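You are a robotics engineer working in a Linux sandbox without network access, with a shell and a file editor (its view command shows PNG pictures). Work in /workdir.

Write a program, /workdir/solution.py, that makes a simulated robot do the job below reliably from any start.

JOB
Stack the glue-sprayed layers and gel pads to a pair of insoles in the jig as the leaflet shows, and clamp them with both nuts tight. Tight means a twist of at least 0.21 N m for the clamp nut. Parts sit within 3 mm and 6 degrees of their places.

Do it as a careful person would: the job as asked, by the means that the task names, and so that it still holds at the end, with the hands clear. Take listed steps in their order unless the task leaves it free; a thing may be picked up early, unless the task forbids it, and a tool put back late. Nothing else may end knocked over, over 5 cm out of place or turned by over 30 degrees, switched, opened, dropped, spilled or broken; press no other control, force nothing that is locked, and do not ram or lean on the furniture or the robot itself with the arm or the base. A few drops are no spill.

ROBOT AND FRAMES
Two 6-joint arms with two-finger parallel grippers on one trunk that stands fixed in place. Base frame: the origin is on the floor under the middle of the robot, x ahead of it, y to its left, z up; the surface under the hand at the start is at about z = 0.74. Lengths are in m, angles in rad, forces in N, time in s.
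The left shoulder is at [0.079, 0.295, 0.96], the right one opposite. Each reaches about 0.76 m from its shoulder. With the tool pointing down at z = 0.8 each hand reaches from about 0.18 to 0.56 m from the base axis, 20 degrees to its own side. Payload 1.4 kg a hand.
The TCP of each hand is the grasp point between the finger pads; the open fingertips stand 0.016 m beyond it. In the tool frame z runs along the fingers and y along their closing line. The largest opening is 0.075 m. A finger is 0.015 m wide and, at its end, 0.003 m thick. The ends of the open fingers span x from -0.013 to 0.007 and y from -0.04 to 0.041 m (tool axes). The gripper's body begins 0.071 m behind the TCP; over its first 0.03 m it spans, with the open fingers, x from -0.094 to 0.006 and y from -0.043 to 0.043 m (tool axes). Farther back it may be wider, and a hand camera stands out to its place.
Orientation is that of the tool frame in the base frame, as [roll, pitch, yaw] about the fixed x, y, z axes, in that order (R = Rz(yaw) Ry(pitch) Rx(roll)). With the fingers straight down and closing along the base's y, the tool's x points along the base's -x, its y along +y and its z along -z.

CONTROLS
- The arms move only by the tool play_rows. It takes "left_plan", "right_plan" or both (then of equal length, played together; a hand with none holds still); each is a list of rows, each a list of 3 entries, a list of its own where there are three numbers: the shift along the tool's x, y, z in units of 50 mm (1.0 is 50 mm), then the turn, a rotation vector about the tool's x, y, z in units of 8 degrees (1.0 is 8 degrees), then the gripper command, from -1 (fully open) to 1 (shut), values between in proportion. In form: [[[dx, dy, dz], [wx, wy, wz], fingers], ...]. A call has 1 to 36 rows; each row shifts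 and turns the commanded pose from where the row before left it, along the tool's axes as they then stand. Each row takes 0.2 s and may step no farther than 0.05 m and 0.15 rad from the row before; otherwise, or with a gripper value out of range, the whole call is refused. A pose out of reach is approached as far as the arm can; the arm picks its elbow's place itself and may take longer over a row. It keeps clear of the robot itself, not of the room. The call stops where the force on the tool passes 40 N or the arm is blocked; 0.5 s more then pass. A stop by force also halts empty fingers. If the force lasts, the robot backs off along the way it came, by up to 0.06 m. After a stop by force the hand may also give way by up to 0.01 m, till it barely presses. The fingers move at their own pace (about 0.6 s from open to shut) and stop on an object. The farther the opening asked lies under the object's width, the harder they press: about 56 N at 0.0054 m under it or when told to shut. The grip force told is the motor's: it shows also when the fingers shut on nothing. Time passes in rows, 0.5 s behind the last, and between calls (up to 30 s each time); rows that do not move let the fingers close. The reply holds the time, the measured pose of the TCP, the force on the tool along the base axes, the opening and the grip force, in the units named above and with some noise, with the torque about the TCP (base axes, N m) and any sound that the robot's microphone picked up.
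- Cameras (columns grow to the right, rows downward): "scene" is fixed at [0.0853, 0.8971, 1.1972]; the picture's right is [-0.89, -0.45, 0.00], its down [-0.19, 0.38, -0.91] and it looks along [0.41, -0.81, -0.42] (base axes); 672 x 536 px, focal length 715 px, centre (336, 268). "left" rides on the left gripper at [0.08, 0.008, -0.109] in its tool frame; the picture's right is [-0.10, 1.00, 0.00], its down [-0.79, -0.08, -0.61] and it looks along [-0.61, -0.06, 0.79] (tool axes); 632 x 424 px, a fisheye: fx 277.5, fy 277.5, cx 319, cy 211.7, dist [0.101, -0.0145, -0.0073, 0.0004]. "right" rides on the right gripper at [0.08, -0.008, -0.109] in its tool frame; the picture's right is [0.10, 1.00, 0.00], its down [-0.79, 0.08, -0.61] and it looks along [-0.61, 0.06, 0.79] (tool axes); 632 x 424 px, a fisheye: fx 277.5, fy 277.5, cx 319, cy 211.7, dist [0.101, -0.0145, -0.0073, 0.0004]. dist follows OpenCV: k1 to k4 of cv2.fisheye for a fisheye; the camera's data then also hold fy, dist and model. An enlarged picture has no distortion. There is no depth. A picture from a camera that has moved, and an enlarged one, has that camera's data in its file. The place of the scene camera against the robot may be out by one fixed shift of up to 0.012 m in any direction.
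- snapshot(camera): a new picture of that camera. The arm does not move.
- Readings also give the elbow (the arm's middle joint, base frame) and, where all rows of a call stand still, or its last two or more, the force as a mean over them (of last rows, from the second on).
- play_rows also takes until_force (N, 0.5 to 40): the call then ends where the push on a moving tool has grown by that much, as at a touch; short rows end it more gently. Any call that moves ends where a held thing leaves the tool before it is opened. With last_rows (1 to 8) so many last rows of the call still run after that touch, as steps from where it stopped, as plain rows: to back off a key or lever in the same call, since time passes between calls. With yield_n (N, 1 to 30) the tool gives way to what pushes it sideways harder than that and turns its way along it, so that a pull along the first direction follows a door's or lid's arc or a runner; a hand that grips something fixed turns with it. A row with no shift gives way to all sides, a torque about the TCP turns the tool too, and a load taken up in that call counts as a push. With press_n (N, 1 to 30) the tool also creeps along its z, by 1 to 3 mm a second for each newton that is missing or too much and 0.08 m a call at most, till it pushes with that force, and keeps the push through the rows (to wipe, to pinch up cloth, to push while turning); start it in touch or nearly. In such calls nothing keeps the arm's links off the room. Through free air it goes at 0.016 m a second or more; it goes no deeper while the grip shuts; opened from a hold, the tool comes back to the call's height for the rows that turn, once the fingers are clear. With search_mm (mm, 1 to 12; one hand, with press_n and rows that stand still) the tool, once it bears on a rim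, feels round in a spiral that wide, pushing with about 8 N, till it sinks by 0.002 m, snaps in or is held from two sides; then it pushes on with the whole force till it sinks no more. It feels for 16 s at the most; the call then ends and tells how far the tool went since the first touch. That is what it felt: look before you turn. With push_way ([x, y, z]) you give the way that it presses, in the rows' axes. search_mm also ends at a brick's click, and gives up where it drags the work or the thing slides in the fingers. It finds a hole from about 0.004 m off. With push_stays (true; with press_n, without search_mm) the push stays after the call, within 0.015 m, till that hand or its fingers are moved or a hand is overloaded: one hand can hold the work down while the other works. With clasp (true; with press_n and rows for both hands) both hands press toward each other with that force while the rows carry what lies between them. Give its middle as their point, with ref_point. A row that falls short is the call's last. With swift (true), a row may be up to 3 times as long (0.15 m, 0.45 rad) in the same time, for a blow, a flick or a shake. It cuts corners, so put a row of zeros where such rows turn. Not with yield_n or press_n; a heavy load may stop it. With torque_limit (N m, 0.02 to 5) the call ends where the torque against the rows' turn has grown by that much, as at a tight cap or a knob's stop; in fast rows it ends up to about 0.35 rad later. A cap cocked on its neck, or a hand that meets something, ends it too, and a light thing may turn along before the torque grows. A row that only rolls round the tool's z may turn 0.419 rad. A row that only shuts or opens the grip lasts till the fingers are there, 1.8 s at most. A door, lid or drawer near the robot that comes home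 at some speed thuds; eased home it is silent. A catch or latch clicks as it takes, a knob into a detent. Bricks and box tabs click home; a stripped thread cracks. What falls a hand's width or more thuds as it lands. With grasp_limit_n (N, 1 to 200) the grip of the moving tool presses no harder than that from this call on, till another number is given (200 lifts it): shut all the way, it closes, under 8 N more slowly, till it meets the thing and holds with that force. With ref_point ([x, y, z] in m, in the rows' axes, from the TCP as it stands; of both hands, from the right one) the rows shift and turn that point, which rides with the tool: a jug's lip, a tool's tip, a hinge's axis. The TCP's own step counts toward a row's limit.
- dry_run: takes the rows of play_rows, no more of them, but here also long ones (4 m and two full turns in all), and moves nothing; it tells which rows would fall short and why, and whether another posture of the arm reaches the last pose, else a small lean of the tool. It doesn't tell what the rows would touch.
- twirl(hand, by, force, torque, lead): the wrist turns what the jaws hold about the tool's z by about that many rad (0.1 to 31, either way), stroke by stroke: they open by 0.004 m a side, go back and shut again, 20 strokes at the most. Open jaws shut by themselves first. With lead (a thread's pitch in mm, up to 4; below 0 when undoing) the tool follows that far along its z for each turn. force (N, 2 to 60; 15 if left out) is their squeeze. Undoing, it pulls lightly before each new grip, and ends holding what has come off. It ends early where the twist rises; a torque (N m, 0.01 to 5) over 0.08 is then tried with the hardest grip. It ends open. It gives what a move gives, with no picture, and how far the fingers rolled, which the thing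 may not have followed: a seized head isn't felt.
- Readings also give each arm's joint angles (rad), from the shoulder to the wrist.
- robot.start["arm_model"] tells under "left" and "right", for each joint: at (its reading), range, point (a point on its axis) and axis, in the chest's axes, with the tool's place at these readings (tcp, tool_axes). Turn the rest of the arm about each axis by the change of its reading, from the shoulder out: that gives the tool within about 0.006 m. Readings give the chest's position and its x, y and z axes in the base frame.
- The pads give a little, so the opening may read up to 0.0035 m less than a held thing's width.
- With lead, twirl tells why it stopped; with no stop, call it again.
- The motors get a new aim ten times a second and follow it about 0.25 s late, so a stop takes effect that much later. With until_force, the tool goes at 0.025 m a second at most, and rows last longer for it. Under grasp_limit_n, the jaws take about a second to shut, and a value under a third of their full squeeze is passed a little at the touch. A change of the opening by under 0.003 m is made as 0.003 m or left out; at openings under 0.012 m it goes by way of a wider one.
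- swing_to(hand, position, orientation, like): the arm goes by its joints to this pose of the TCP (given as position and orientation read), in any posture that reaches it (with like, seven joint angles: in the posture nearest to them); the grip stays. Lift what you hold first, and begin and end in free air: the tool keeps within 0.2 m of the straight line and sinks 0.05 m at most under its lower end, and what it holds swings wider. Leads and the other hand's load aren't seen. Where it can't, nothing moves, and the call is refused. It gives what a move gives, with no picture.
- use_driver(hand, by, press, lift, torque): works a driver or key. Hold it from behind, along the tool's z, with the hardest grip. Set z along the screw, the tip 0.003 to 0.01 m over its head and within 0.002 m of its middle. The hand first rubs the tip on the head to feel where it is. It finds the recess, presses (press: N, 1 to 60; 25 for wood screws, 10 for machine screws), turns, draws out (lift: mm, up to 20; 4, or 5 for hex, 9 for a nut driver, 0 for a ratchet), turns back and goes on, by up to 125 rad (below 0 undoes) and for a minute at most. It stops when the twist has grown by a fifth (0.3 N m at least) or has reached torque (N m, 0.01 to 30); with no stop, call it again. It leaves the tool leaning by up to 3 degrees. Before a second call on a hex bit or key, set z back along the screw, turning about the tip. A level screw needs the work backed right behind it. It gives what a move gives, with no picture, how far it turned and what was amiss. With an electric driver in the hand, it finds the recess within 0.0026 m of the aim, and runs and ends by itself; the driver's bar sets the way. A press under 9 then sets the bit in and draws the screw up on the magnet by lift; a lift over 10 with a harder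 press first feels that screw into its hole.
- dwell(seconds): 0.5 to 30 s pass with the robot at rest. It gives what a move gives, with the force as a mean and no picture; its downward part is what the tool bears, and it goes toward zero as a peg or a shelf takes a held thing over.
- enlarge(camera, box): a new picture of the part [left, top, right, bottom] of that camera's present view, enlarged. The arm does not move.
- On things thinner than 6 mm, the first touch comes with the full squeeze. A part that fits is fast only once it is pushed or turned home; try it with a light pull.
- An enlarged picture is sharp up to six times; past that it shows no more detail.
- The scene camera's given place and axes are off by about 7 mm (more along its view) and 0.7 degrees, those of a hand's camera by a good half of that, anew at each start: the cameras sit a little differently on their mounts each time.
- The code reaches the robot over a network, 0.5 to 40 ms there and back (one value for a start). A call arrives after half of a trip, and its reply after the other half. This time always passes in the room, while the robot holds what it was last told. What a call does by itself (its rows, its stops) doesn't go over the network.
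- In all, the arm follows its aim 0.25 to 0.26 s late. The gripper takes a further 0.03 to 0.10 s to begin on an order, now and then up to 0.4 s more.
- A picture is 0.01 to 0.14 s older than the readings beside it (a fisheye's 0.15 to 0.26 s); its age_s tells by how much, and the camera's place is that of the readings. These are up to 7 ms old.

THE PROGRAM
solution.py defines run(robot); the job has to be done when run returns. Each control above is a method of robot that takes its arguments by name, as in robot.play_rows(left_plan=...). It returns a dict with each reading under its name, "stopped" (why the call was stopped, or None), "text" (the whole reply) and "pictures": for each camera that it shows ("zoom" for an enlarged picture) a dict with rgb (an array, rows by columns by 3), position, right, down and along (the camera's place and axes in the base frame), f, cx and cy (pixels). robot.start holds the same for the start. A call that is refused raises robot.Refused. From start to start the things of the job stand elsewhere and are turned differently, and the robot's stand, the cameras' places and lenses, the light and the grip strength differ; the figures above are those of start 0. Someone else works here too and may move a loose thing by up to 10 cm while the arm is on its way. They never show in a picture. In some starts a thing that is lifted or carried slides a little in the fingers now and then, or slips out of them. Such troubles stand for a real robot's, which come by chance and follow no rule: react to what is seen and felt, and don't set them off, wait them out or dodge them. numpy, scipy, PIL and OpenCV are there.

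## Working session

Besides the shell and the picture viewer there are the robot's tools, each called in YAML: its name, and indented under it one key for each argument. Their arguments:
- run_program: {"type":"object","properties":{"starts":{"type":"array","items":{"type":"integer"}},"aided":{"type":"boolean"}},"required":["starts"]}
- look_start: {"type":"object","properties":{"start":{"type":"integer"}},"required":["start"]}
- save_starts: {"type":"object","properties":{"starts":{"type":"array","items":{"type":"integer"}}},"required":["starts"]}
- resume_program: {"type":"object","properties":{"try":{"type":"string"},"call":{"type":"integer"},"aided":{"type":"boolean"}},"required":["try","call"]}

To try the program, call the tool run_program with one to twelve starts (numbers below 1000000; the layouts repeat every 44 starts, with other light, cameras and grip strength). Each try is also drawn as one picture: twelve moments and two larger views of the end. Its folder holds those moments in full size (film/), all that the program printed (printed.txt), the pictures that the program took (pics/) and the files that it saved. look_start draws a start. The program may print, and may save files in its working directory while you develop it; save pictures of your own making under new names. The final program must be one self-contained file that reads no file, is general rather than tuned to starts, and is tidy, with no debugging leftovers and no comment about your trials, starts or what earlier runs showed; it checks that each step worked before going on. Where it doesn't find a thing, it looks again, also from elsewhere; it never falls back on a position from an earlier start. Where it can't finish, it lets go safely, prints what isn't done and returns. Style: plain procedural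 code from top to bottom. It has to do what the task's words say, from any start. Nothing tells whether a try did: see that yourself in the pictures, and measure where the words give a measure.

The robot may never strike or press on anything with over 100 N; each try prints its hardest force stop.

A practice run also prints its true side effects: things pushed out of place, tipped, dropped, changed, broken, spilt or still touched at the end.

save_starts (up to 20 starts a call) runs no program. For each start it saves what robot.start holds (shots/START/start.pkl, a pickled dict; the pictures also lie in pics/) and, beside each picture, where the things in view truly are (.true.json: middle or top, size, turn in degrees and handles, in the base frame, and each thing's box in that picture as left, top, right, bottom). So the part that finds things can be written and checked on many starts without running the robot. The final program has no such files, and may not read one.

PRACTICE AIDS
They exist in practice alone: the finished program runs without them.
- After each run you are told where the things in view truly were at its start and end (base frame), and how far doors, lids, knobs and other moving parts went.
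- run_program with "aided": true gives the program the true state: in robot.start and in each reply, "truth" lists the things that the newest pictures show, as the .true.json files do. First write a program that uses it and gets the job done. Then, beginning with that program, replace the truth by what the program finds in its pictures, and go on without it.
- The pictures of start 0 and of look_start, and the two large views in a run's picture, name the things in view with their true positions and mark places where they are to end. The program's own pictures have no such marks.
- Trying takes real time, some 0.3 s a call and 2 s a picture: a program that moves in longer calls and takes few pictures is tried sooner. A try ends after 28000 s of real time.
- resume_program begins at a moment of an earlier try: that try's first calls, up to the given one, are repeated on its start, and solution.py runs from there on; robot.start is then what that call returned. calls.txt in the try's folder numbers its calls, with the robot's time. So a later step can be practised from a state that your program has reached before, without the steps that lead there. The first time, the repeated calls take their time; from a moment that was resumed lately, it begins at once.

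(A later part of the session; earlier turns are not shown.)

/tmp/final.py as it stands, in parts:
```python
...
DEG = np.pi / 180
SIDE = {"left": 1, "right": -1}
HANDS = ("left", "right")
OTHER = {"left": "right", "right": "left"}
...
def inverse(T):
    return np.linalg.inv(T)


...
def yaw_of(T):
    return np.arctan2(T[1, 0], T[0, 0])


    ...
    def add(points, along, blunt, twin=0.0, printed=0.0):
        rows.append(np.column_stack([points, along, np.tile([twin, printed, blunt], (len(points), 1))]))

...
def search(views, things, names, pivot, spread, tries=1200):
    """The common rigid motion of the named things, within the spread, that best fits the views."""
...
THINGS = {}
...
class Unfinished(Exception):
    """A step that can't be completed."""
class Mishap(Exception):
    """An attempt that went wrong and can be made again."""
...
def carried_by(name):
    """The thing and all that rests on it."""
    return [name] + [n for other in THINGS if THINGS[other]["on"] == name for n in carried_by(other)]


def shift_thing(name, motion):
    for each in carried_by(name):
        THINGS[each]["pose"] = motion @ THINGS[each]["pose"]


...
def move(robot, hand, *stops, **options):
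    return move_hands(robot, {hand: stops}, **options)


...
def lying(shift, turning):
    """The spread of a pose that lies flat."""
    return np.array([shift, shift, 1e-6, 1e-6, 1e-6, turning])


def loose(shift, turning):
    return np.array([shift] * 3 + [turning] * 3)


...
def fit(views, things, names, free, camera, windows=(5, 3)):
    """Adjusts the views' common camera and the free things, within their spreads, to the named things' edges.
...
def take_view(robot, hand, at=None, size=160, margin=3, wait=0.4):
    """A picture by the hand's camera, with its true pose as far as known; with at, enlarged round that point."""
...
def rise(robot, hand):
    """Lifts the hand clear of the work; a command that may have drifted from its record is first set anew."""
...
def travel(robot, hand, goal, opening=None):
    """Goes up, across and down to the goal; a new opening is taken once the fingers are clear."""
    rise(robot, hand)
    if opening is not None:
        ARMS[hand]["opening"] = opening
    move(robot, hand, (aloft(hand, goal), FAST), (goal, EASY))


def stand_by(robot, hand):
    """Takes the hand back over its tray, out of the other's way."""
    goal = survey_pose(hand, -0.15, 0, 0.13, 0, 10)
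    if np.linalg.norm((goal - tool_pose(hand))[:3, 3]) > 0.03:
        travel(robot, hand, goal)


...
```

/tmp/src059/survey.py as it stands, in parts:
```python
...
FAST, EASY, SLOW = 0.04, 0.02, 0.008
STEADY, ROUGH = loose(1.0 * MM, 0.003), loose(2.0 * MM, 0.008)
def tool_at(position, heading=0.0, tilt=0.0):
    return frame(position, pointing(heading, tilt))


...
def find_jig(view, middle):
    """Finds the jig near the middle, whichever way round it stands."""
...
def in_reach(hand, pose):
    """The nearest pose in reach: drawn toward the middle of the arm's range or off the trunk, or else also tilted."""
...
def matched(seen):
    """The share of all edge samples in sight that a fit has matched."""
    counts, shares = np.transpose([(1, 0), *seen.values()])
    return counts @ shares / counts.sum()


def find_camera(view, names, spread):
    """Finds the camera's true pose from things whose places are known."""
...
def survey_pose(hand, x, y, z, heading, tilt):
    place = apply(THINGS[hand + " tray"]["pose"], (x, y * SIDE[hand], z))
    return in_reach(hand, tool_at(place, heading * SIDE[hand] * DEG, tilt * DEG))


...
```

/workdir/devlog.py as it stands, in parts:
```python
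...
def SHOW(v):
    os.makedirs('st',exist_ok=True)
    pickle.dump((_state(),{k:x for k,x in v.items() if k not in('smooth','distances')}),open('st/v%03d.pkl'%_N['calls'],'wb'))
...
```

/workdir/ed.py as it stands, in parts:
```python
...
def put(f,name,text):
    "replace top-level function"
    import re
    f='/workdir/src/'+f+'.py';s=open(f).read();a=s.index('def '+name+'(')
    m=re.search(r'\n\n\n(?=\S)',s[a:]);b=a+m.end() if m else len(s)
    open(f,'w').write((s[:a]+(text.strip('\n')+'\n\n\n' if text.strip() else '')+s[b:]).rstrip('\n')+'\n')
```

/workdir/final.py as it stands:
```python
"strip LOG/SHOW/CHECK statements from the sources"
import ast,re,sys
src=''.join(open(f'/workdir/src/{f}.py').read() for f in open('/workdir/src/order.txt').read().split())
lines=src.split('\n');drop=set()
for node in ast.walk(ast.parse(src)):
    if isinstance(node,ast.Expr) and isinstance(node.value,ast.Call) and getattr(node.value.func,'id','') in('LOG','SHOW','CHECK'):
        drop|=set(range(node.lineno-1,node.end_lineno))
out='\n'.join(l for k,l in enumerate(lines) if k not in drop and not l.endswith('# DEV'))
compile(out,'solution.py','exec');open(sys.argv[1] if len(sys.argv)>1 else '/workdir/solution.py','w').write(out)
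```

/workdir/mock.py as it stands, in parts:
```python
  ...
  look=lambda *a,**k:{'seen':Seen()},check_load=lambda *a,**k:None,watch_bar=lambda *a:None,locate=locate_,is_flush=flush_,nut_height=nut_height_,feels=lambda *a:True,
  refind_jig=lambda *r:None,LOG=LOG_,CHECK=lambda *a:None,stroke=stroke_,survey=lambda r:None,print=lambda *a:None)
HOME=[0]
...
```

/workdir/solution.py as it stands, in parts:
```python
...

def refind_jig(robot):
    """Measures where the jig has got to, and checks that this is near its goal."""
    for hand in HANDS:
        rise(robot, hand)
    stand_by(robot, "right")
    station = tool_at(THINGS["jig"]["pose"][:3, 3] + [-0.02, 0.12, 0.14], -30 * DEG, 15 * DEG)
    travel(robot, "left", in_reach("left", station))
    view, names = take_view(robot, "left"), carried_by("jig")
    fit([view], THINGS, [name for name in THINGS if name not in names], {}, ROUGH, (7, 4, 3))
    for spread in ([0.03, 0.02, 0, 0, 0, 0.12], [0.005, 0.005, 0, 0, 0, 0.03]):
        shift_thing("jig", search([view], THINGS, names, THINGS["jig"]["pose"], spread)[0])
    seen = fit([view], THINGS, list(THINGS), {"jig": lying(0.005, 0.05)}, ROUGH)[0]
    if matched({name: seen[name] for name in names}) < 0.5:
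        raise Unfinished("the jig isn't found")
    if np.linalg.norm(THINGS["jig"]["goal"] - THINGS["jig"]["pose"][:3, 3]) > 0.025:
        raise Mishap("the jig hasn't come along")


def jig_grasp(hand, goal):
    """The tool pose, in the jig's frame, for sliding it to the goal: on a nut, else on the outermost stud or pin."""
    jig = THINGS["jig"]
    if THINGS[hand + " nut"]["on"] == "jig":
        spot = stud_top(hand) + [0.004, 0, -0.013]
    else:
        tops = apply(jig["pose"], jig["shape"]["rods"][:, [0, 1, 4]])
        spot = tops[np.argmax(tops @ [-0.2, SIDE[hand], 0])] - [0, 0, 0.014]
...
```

```bash
cd /workdir && cat src/survey.py src/find.py | grep -v "^ *LOG(\|^ *SHOW("
```

```text
# ---------------------------------------------------------------- the survey

FAST, EASY, SLOW = 0.04, 0.02, 0.008
STEADY, ROUGH = loose(1.0 * MM, 0.003), loose(2.0 * MM, 0.008)


def tool_at(position, heading=0.0, tilt=0.0):
    return frame(position, pointing(heading, tilt))


def add_tray(side):
    """Enters a tray with its parts, in the middle of the region where it is sought."""
    sign, tray = SIDE[side], side + " tray"
    THINGS[tray] = {"shape": tray_shape(sign), "pose": flat(0.59, 0.31 * sign, TABLE), "on": None}
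    for kind in THICK:
        THINGS[f"{side} {kind}"] = {"shape": part_shape(kind, sign), "on": tray,
                                    "pose": THINGS[tray]["pose"] @ tray_place(kind, sign)}


def find_tray(view, side):
    """Finds a tray in a view whose camera is only roughly known, and levels the camera by it."""
    tray, reported = side + " tray", view["pose"]
    for _ in range(4):
        add_tray(side)
        names, view["pose"] = carried_by(tray), reported
        for spread, tries in (([0.17, 0.15, 0.01, 0.04, 0.04, 0.12], 9000),
                              ([0.02, 0.02, 0.02, 0.07, 0.07, 0.06], 1500)):
            pivot = THINGS[tray]["pose"] @ frame((-0.07, 0, 0))
            shift_thing(tray, search([view], THINGS, names, pivot, spread, tries)[0])
        found = THINGS[tray]["pose"]
        level = displaced(reported, np.r_[0, 0, 0, np.cross(found[:3, 2], (0, 0, 1))]) @ inverse(reported) @ found
        motion = flat(*level[:2, 3], TABLE, yaw_of(level)) @ inverse(found)
        shift_thing(tray, motion)
        view["pose"] = motion @ view["pose"]
        seen = fit([view], THINGS, names, {}, loose(0.02, 0.1), (8, 5, 3, 3))[0]
        if sum(count > 15 and share > 0.75 for count, share in seen.values()) >= 5:
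            return True
    return False


def find_jig(view, middle):
    """Finds the jig near the middle, whichever way round it stands."""
    THINGS["jig"] = {"shape": jig_shape(), "on": None}
    best = (0, flat(*middle, TABLE))
    for attempt, quarter in enumerate((0, 2, 1, 3, 0, 2, 1, 3)):
        THINGS["jig"]["pose"] = flat(*middle, TABLE, quarter * np.pi / 2)
        for spread, tries in (([0.06, 0.04, 0, 0, 0, 0.15], 1500), ([0.008, 0.008, 0, 0, 0, 0.04], 300)):
            shift_thing("jig", search([view], THINGS, ["jig"], THINGS["jig"]["pose"], spread, tries)[0])
        count, share = fit([view], THINGS, ["jig"], {"jig": lying(0.01, 0.1)}, STEADY / 100)[0]["jig"]
        if count > 100 and share > best[0]:
            best = (share, THINGS["jig"]["pose"])
        if best[0] > (0.85 if attempt < 3 else 0.75):
            break
    THINGS["jig"]["pose"] = best[1]
    return best[0] > 0.65


def in_reach(hand, pose):
    """The nearest pose in reach: drawn toward the middle of the arm's range or off the trunk, or else also tilted."""
    outward = (pose[:3, 3] - ARM_BASE[hand]) * [1, 1, 0]
    inward, axis = unit(outward) * np.sign(0.33 - np.linalg.norm(outward)), np.cross(unit(outward), (0, 0, 1))
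    for tilt in np.arange(0, 40, 10) * DEG:
        for way in np.arange(0, 0.3, 0.01):
            for shift in (way * inward, (min(way, 0.04), 0, 0)):
                near = displaced(pose, np.r_[shift, tilt * axis])
                if joints_for(hand, near, 0.07) is not None:
                    return near
    raise Mishap(f"the {hand} hand can't get near {np.round(pose[:3, 3], 3)}")


def in_view(seen):
    return sum(count for count, _ in seen.values())


def matched(seen):
    """The share of all edge samples in sight that a fit has matched."""
    counts, shares = np.transpose([(1, 0), *seen.values()])
    return counts @ shares / counts.sum()


def find_camera(view, names, spread):
    """Finds the camera's true pose from things whose places are known."""
    for share in (1, 0.3):
        motion = search([view], THINGS, names, frame(view["pose"][:3, 3]), spread * share, int(2500 * share))[0]
        move_camera([view], inverse(motion))
    seen = fit([view], THINGS, names, {}, spread, (8, 5, 3, 3))[0]
    return in_view(seen) > 200 and matched(seen) > 0.6


def survey_pose(hand, x, y, z, heading, tilt):
    place = apply(THINGS[hand + " tray"]["pose"], (x, y * SIDE[hand], z))
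    return in_reach(hand, tool_at(place, heading * SIDE[hand] * DEG, tilt * DEG))


def survey(robot):
    """Finds the trays and the jig, and calibrates both arms and their cameras against them."""
    reply = robot.dwell(seconds=1.5)
    for hand in HANDS:
        ARMS[hand] = new_arm(hand, reply, make_view(robot.snapshot(camera=hand)["pictures"][hand]))
    for hand in HANDS:
        for x, y in ((0.43, 0.29), (0.47, 0.2), (0.4, 0.38)):
            swing(robot, hand, solve_arm(hand, tool_at((x, y * SIDE[hand], 0.95), 0, 18 * DEG)))
            view = take_view(robot, hand, margin=14)
            if find_tray(view, hand):
                break
        else:
            raise Unfinished(f"the {hand} tray isn't found")
        learn_arm(view)
    move_hands(robot, {hand: [(survey_pose(hand, -0.11, -0.16, 0.15, -30, 20), FAST)] for hand in HANDS})
    jig = None
    for hand in HANDS:
        learn_fingers(robot, hand)
        view, tray = take_view(robot, hand, wait=0), hand + " tray"
        find_camera(view, carried_by(tray), loose(0.012, 0.04))
        if not find_jig(view, THINGS[tray]["pose"][:2, 3] - (0.026, 0.311 * SIDE[hand])):
            raise Unfinished("the jig isn't found")
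        if jig is not None:
            motion = jig @ inverse(THINGS["jig"]["pose"])
            shift_thing(tray, motion)
            shift_thing("jig", motion)
            view["pose"] = motion @ view["pose"]
            ARMS[hand]["sightings"] = [(angles, motion @ pose) for angles, pose in ARMS[hand]["sightings"]]
        jig = THINGS["jig"]["pose"]
        learn_arm(view)
    for number, place in enumerate([(-0.06, -0.13, 0.11, -10, 30), (-0.08, 0.06, 0.13, -75, 10),
                                    (-0.1, -0.02, 0.13, 60, 0), (-0.18, -0.14, 0.14, 0, -5)]):
        for hand in HANDS:
            ARMS[hand]["opening"] = 0.035
        move_hands(robot, {hand: [(survey_pose(hand, *place), FAST)] for hand in HANDS})
        time.sleep(0.6)
        for hand in HANDS:
            if number == 0:
                learn_fingers(robot, hand)
            view = take_view(robot, hand, wait=0)
            if find_camera(view, carried_by(hand + " tray") + ["jig"], loose(0.01, 0.03)):
                learn_arm(view)


def follow(view, base):
    """Seeks the jig or a tray, with all that is on it, where the view doesn't show it in its place."""
    names, was = carried_by(base), THINGS[base]["pose"]
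    for extent, tries in (([0.015, 0.015, 0, 0, 0, 0.08], 1000), ([0.11, 0.11, 0, 0, 0, 0.4], 15000)):
        for spread in ((extent, tries), ([0.006, 0.006, 0, 0, 0, 0.04], 300)):
            shift_thing(base, search([view], THINGS, names, THINGS[base]["pose"], *spread)[0])
        seen = fit([view], THINGS, names, {base: lying(0.005, 0.05)}, STEADY)[0]
        if in_view(seen) > 150 and matched(seen) > 0.7 and seen[base][1] > 0.6:
            if np.linalg.norm(difference(THINGS[base]["pose"], was) / loose(0.01, 0.1)) > 1:
                raise Mishap(f"the {base} has moved")
            return
        shift_thing(base, was @ inverse(THINGS[base]["pose"]))


def look(robot, hand, free=None, zoom=None):
    """Takes a picture (with zoom, also an enlarged one round that point) and fits the camera and the free things."""
    ARMS[hand]["rest"] = np.eye(4)
    view, free = take_view(robot, hand), free or {}
    before = tool_pose(hand)  # DEV
    known = [name for name in THINGS if np.linalg.norm((THINGS[name]["pose"] - tool_pose(hand))[:2, 3]) < 0.4
             and THINGS[name]["on"] not in HANDS and name not in free]
    expected = view["pose"]
    seen = fit([view], THINGS, known, {}, ROUGH, (7, 4))[0]
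    if matched(seen) < 0.55:
        move_camera([view], expected @ inverse(view["pose"]))
        if not find_camera(view, known, 2 * ROUGH):
            move_camera([view], expected @ inverse(view["pose"]))
        seen = fit([view], THINGS, known, {}, ROUGH / 3, (4,))[0]
    for base in ("jig", hand + " tray"):
        group = {name: seen[name] for name in carried_by(base) if name in seen}
        if in_view(group) > 150 and matched(group) < 0.45 and base in seen and seen[base][1] < 0.55:
            follow(view, base)
            seen = fit([view], THINGS, known, {}, ROUGH / 3, (4,))[0]
    known = [name for name in known if seen[name][1] > 0.4]
    free = {**({"jig": lying(0.5 * MM, 0.003)} if "jig" in known else {}), **free}
    names = list(dict.fromkeys(known + list(free))) or ["jig"]
    view["seen"] = fit([view], THINGS, names, free, ROUGH / 2, (7, 4, 3))[0]
    trust_view(view)
    if zoom is not None:
        wide, view = view, take_view(robot, hand, zoom, wait=0)
        view["seen"] = fit([view, wide], THINGS, names, free, ROUGH / 2, (8, 5, 3))[0]
        trust_view(view)
    return view


# ---------------------------------------------------------------- finding loose things

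# What sets each kind off from its surroundings: weights of the logarithms of red, green and blue.
TINT = {"board": (1.2, -1, 0), "foam": (-0.6, 1, 0), "cover": (-1, -0.3, 0.9), "block": (1, 0, -0.7),
        "heel": (-1, 0, 1), "arch": (1, -1.4, 0.4), "ball": (1, 0, -1), "toe": (-0.7, 1, -0.3),
        "bar": (1, -1.6, 0.6), "nut": (-0.6, 1.6, -1)}
CELL = 2 * MM


def is_small(name):
    return kind_of(name) in (*PAD_SIZE, "nut")


def is_round(name):
    return is_small(name) and kind_of(name) != "arch"


def middle_of(name):
    return apply(THINGS[name]["pose"], (0, 0, np.mean(THINGS[name]["shape"]["slabs"][0]["z"])))


def lean_of(name):
    return np.arccos(np.clip(THINGS[name]["pose"][2, 2], -1, 1))


def shows(view, name, share=0.55):
    return view["seen"][name][0] > 12 and view["seen"][name][1] > share


def lose(name):
    """Takes a thing out of the model until it is found again, near where it last was."""
    if "sought at" not in THINGS[name]:
        THINGS[name].update({"sought at": middle_of(name), "pose": frame((-1, 0, 0)), "on": None})


def refit(view, name, pivot, extent, spread):
    """Seeks a thing that the view doesn't show well within the extent round its pose."""
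    if not shows(view, name, 0.7):
        shift_thing(name, search([view], THINGS, [name], pivot, extent, 3000)[0])
        view["seen"].update(fit([view], THINGS, [name], {name: spread}, STEADY / 100)[0])
        trust_view(view)


def best_fit(view, name, guesses, spread, windows):
    """Fits a thing from each of the guesses and keeps the best; returns the share of its edges that is matched."""
    thing, results = THINGS[name], []
    for thing["pose"] in guesses:
        count, share = fit([view], THINGS, [name], {name: spread}, STEADY / 1000, windows)[0][name]
        results.append(((share - 0.7) * count, share, thing["pose"]))
    _, share, thing["pose"] = max(results, key=lambda result: result[0])
    return share


def colour_seeds(view, name, middle, half, count):
    """(Contrast, place, yaw) of the spots within half (m) of the middle that have the thing's colour and outline."""
    outline = THINGS[name]["shape"]["slabs"][0]
    border = int(np.linalg.norm(outline["points"], axis=1).max() / CELL) + 6
    nx, ny = (np.array(half) / CELL).astype(int) + border
    grid = np.dstack([*np.mgrid[-nx:nx + 1, -ny:ny + 1] * CELL + np.reshape(middle[:2], (2, 1, 1)),
                      np.full((2 * nx + 1, 2 * ny + 1), TABLE + 0.016)])
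    pixels = project(view, grid)
    twins = [THINGS[other] for other in THINGS if kind_of(other) == kind_of(name)]
    eye = view["pose"][:3, 3]
    taken = hidden(eye + 1.2 * (grid.reshape(-1, 3) - eye), eye, twins).reshape(grid.shape[:2])
    usable = (sample(view["free"], pixels) > 250) & (cv2.dilate(taken.astype(np.uint8), np.ones((3, 3))) == 0)
    if not usable.any():
        return []
    tint = np.log(sample(view["smooth"], pixels) + 12) @ np.float32(TINT[kind_of(name)])
    tint[~usable] = np.median(tint[usable])
    wider = cv2.getStructuringElement(cv2.MORPH_ELLIPSE, (int(np.ptp(outline["points"][:, 1]) / CELL) + 10,) * 2)
    tint = cv2.morphologyEx(cv2.GaussianBlur(tint, (0, 0), 1), cv2.MORPH_TOPHAT, wider) * usable
    patch = np.dstack(np.mgrid[-border:border + 1, -border:border + 1]) * CELL
    yaws, scores = np.arange(0, 2 * np.pi, 4 / border), []
    for yaw in yaws:
        inside = (depth_inside(outline, patch @ turn((0, 0, yaw))[:2, :2]) > 0).astype(np.float32)
        ring = cv2.dilate(inside, np.ones((9, 9))) - cv2.dilate(inside, np.ones((3, 3)))
        scores.append(cv2.filter2D(tint, -1, inside / inside.sum() - ring / ring.sum())[border:-border, border:-border])
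    best, seeds = np.max(scores, 0), []
    for _ in range(count):
        i, j = np.unravel_index(best.argmax(), best.shape)
        yaw = yaws[np.argmax([score[i, j] for score in scores])]
        seeds.append((float(best[i, j]), grid[i + border, j + border], yaw))
        cv2.ellipse(best, (int(j), int(i)), (min(border, 18), border), -yaw / DEG, 0, 360, -1, -1)
    return seeds


def best_match(views, name, guesses, spread, tries):
    """Sets the thing to the pose, near one of the guesses, that fits the views best; returns how well it fits."""
    thing, results = THINGS[name], []
    middle = frame((0, 0, thing["shape"]["slabs"][0]["z"][1] * 0.7))
    others = {other: THINGS[other] for other in THINGS if kind_of(other) == "nut" or other == name}
    for share, keep in ((1, 4), (0.4, 2), (0.15, 1)):
        results = []
        for thing["pose"] in guesses:
            motion, score = search(views, others, [name], thing["pose"] @ middle, np.multiply(spread, share), tries)
            results.append((score, motion @ thing["pose"]))
        results.sort(key=lambda result: -result[0])
        guesses = [pose for _, pose in results[:keep]]
    thing["pose"] = guesses[0]
    return results[0][0]


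def guesses_at(name, middle, yaw):
    """Poses in which a thing with its middle about there may lie; a nut may also be tipped to any side."""
    if kind_of(name) != "nut":
        return [flat(*middle + [0, 0, dz * MM], yaw) for dz in (-14, -4, 6)]
    turns = [(0, 0), (0, 180)] + [(way, tip) for tip in (45, 90, 130) for way in range(0, 360, 45)]
    return [frame(middle, turn((0, 0, way * DEG)) @ turn((0, tip * DEG, 0))) @ frame((0, 0, -HEAD_MIDDLE))
            for way, tip in turns]


def crossing(views, points):
    """The point nearest to the sight lines from the views through the points."""
    eyes = [view["pose"][:3, 3] for view in views]
    across = [np.eye(3) - np.outer(unit(point - eye), unit(point - eye)) for point, eye in zip(points, eyes)]
    return np.linalg.solve(sum(across), sum(A @ eye for A, eye in zip(across, eyes)))


def ground_under(name):
    """The heights at which the thing may rest where it is: on the table, or on other things."""
    heights = [TABLE]
    for other, thing in THINGS.items():
        part = thing["shape"]["slabs"][0]
        if other != name and depth_inside(part, apply(inverse(thing["pose"]), middle_of(name))[:2]) > 0:
            tops = {"tray": (TRAY_TOP, RAIL_TOP), "jig": (PLATE_TOP,)}.get(kind_of(other), (part["z"][1] / MM,))
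            heights += [thing["pose"][2, 3] + top * MM for top in tops]
    return np.array(heights)


def is_mistaken(view, name):
    """Whether the thing, as now placed, would just cover another loose thing in the view."""
    def sight_lines(each):
        half, top = 0 if is_small(each) else 0.09, THINGS[each]["shape"]["slabs"][0]["z"][1]
        return unit(apply(THINGS[each]["pose"], [(-half, 0, top), (half, 0, top)]) - view["pose"][:3, 3])

    return any(np.abs(sight_lines(other) - sight_lines(name)).max() < 0.025
               for other in THINGS if other not in [name, *carried_by("jig")] and kind_of(other) != "tray")


def examine(robot, hand, name, place):
    """Looks at the place from two sides, and finds how the thing would lie there; returns how well that fits."""
    small, thing, views, seeds = is_small(name), THINGS[name], [], []
    for side in (-35, 35):
        heading = radial(hand, place) + side * DEG
        travel(robot, hand, in_reach(hand, tool_at(place + [0, 0, 0.085 if small else 0.14], heading, 0)))
        view = look(robot, hand)
        seeds += colour_seeds(view, name, place, (0.03, 0.03), 1)
        if len(seeds) == len(views):
            return 0
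        views.append(take_view(robot, hand, seeds[-1][1], 110, wait=0) if small else view)
    middle = crossing(views, [seed[1] for seed in seeds])
    middle[2] = np.clip(middle[2], TABLE + 0.008, TABLE + 0.07)
    spread = [0.007, 0.007, 0.007, 0.4, 0.4, 0.27] if small else [0.02, 0.01, 0.008, 0.2, 0.12, 0.1]
    best_match(views, name, guesses_at(name, middle, max(seeds, key=lambda seed: seed[0])[2]), spread, 600)
    for view in views:
        fit([view], THINGS, [name], {}, STEADY, (8, 5, 3))
    score = best_match(views, name, [thing["pose"]], np.multiply(spread, 0.4), 600)
    count, _ = fit(views, THINGS, [name], {name: loose(2 * MM, 0.1)}, STEADY / 100, (8, 5, 3, 3))[0][name]
    if lean_of(name) < 30 * DEG:
        leaning, top = thing["pose"], np.array([0, 0, thing["shape"]["slabs"][0]["z"][1]])
        guess = flat(*apply(leaning, top) - top, yaw_of(leaning))
        level = best_match(views, name, [guess], np.multiply(spread, (1, 1, 1, 0, 0, 1)), 1500)
        drop = thing["pose"][2, 3] - ground_under(name)
        if level < score - 0.08 and leaning[2, 2] < np.cos((7 if small else 2) * DEG):
            thing["pose"] = leaning
        elif np.abs(drop).min() < 4 * MM or drop[0] < 0:
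            thing["pose"] = raised(thing["pose"], -drop[np.abs(drop).argmin()])
        score = max(score, level)
    return score if count > 40 and not is_mistaken(views[0], name) else 0


def likely_places(view, name, station, expected):
    """The two spots in the view that look most like the thing, in colour and outline."""
    places, nowhere = [], THINGS[name]["pose"]
    for contrast, place, yaw in colour_seeds(view, name, station, (0.16, 0.16), 10 if is_small(name) else 5):
        if contrast > 0.05 and np.linalg.norm((place - ARM_BASE[view["hand"]])[:2]) < 0.69:
            guess = flat(*place - [0, 0, 0.01], yaw)
            outline = best_match([view], name, [guess], [0.012, 0.008, 0.008, 0, 0, 0.1], 400)
            if not is_mistaken(view, name):
                places.append((np.log(contrast) + 3 * outline - 4 * np.linalg.norm((place - expected)[:2]), place))
    THINGS[name]["pose"] = nowhere
    return [place for _, place in sorted(places, key=lambda each: -each[0])[:2]]


def locate(robot, hand, name):
    """Seeks a lost thing from several stations, round where it was last and on the way that it was carried."""
    thing = THINGS[name]
    if "sought at" not in thing:
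        return
    last, nowhere = thing["sought at"], thing["pose"]
    first = thing.get("taken from", frame(last))[:3, 3]
    spots = [last, first, (first + last) / 2] if np.linalg.norm((first - last)[:2]) > 0.08 else [last]
    stations = ((0, 0, 0), (0, 0.09, -40), (0, -0.09, 40), (-0.1, 0, 0), (0.08, 0, 60), (0.08, 0, -60))
    for number, (x, y, heading) in enumerate(stations):
        for spot in spots:
            station = np.array([spot[0] + x, spot[1] + y, TABLE + 0.17])
            travel(robot, hand, in_reach(hand, tool_at(station, radial(hand, station) + heading * DEG, 0)), 0.02)
            for place in likely_places(look(robot, hand), name, station, spot):
                if examine(robot, hand, name, place) > 0.7 - 0.03 * number:
                    del thing["sought at"]
                    return
                thing["pose"] = nowhere
    raise Unfinished(f"the {name} isn't found")
```

```bash
cd /workdir && grep -n "learn_fingers(robot, hand)" -A9 src/survey.py | head -14; cat > /tmp/e.py <<'E'
from ed import *
import re
s=open('/workdir/src/survey.py').read()
a=s.index('        view, tray = take_view(robot, hand, wait=0), hand + " tray"\n')
b=s.index('        if jig is not None:')
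s=s[:a]+'        view = seek_jig(robot, hand)\n'+s[b:]
s=s.replace('''            shift_thing(tray, motion)
            shift_thing("jig", motion)''','''            shift_thing(hand + " tray", motion)
            shift_thing("jig", motion)''')
s=s.replace('''def survey(robot):''','''def seek_jig(robot, hand):
    """Finds the jig beside the hand's tray, if need be from further stations; returns the view that shows it."""
    tray = hand + " tray"
    for place in (None, (-0.15, -0.12, 0.18, -40, 25), (-0.07, -0.17, 0.17, -50, 10)):
        if place:
            move(robot, hand, (survey_pose(hand, *place), FAST))
        view = take_view(robot, hand)
        find_camera(view, carried_by(tray), loose(0.012, 0.04))
        if find_jig(view, THINGS[tray]["pose"][:2, 3] - (0.026, 0.311 * SIDE[hand])):
            return view
    raise Unfinished("the jig isn't found")


def survey(robot):''')
open('/workdir/src/survey.py','w').write(s)
put('steps','refind_jig','''
def refind_jig(robot):
    """Measures where the jig has got to, from one side or else the other, and checks that this is near its goal."""
    jig, names, expected = THINGS["jig"], carried_by("jig"), THINGS["jig"]["pose"]
    for hand in HANDS:
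        rise(robot, hand)
    for hand in HANDS:
        stand_by(robot, OTHER[hand])
        station = tool_at(expected[:3, 3] + [-0.02, 0.12 * SIDE[hand], 0.14], -30 * SIDE[hand] * DEG, 15 * DEG)
        travel(robot, hand, in_reach(hand, station))
        view = take_view(robot, hand)
        fit([view], THINGS, [name for name in THINGS if name not in names], {}, ROUGH, (7, 4, 3))
        for spread in ([0.03, 0.02, 0, 0, 0, 0.12], [0.005, 0.005, 0, 0, 0, 0.03]):
            shift_thing("jig", search([view], THINGS, names, jig["pose"], spread)[0])
        seen = fit([view], THINGS, list(THINGS), {"jig": lying(0.005, 0.05)}, ROUGH)[0]
        LOG('JIG AT', THINGS["jig"]["pose"][:2, 3] * 1000, yaw_of(THINGS["jig"]["pose"]) / DEG, seen["jig"])
        SHOW(view)
        if matched({name: seen[name] for name in names}) > 0.5:
            break
        shift_thing("jig", expected @ inverse(jig["pose"]))
    else:
        raise Unfinished("the jig isn't found")
    if np.linalg.norm(jig["goal"] - jig["pose"][:3, 3]) > 0.025:
        raise Mishap("the jig hasn't come along")
''')
E
PYTHONPATH=. python /tmp/e.py; diff /tmp/src059/survey.py src/survey.py; python final.py; python - <<'E'
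import ast,builtins,symtable
src=open('/workdir/solution.py').read()
top=symtable.symtable(src,'s','exec')
defined={s.get_name() for s in top.get_symbols() if s.is_assigned() or s.is_imported() or s.is_namespace()}
used=set()
def walk(t):
    for s in t.get_symbols():
        if s.is_referenced() and (s.is_global() or t is top):
            used.add(s.get_name())
            if s.get_name() not in defined and not hasattr(builtins,s.get_name()): print('undefined',t.get_name(),s.get_name())
        if t is not top and s.is_local() and not s.is_referenced() and s.get_name() not in('_','.0') and not any(s.get_name() in c.get_identifiers() for c in t.get_children()): print('unused local',t.get_name(),s.get_name())
    for c in t.get_children(): walk(c)
walk(top);print('unused',defined-used)
E
awk 'length>120' solution.py; grep -c "" solution.py; ./py.sh mock.py "[0]" "[(0.595,-0.09)]"
```

```text
117:        learn_fingers(robot, hand)
118-        view, tray = take_view(robot, hand, wait=0), hand + " tray"
119-        find_camera(view, carried_by(tray), loose(0.012, 0.04))
120-        if not find_jig(view, THINGS[tray]["pose"][:2, 3] - (0.026, 0.311 * SIDE[hand])):
121-            raise Unfinished("the jig isn't found")
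122-        if jig is not None:
123-            motion = jig @ inverse(THINGS["jig"]["pose"])
124-            shift_thing(tray, motion)
125-            shift_thing("jig", motion)
126-            view["pose"] = motion @ view["pose"]
--
139:                learn_fingers(robot, hand)
140-            view = take_view(robot, hand, wait=0)
141-            if find_camera(view, carried_by(hand + " tray") + ["jig"], loose(0.01, 0.03)):
99a100,112
> def seek_jig(robot, hand):
>     """Finds the jig beside the hand's tray, if need be from further stations; returns the view that shows it."""
>     tray = hand + " tray"
>     for place in (None, (-0.15, -0.12, 0.18, -40, 25), (-0.07, -0.17, 0.17, -50, 10)):
>         if place:
>             move(robot, hand, (survey_pose(hand, *place), FAST))
>         view = take_view(robot, hand)
>         find_camera(view, carried_by(tray), loose(0.012, 0.04))
>         if find_jig(view, THINGS[tray]["pose"][:2, 3] - (0.026, 0.311 * SIDE[hand])):
>             return view
>     raise Unfinished("the jig isn't found")
> 
> 
118,121c131
<         view, tray = take_view(robot, hand, wait=0), hand + " tray"
<         find_camera(view, carried_by(tray), loose(0.012, 0.04))
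<         if not find_jig(view, THINGS[tray]["pose"][:2, 3] - (0.026, 0.311 * SIDE[hand])):
<             raise Unfinished("the jig isn't found")
---
>         view = seek_jig(robot, hand)
124c134
<             shift_thing(tray, motion)
---
>             shift_thing(hand + " tray", motion)
unused local walk at
unused local edge_distances edge
unused local edge_distances sector
unused local search width
unused local search batch
unused local find_edges flank
unused local way_length hand
unused local play fingers
unused local play first
unused local fit groups
unused local fit points
unused local fit gradient
unused local fit owner
unused local fit close
unused local survey place
unused local guesses_at middle
unused local guesses_at yaw
unused local obstacles x
unused local obstacles y
unused local sole_grasp goal
unused local sole_grasp height
unused local lower_sole heel
unused local is_empty far
unused local genexpr tilt
unused local wiggle_down push
unused local circle tilt
unused local circle press
unused local haul force
unused local haul starts
unused local refind_jig seen
unused local pull_needed waists
unused {'run'}
2292
0.595 -0.09 0 ok [  12. -130.   60.] [  0. -80. 110.] [34.0, 20.0, 0.015, 32.0, 18.0] 
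```

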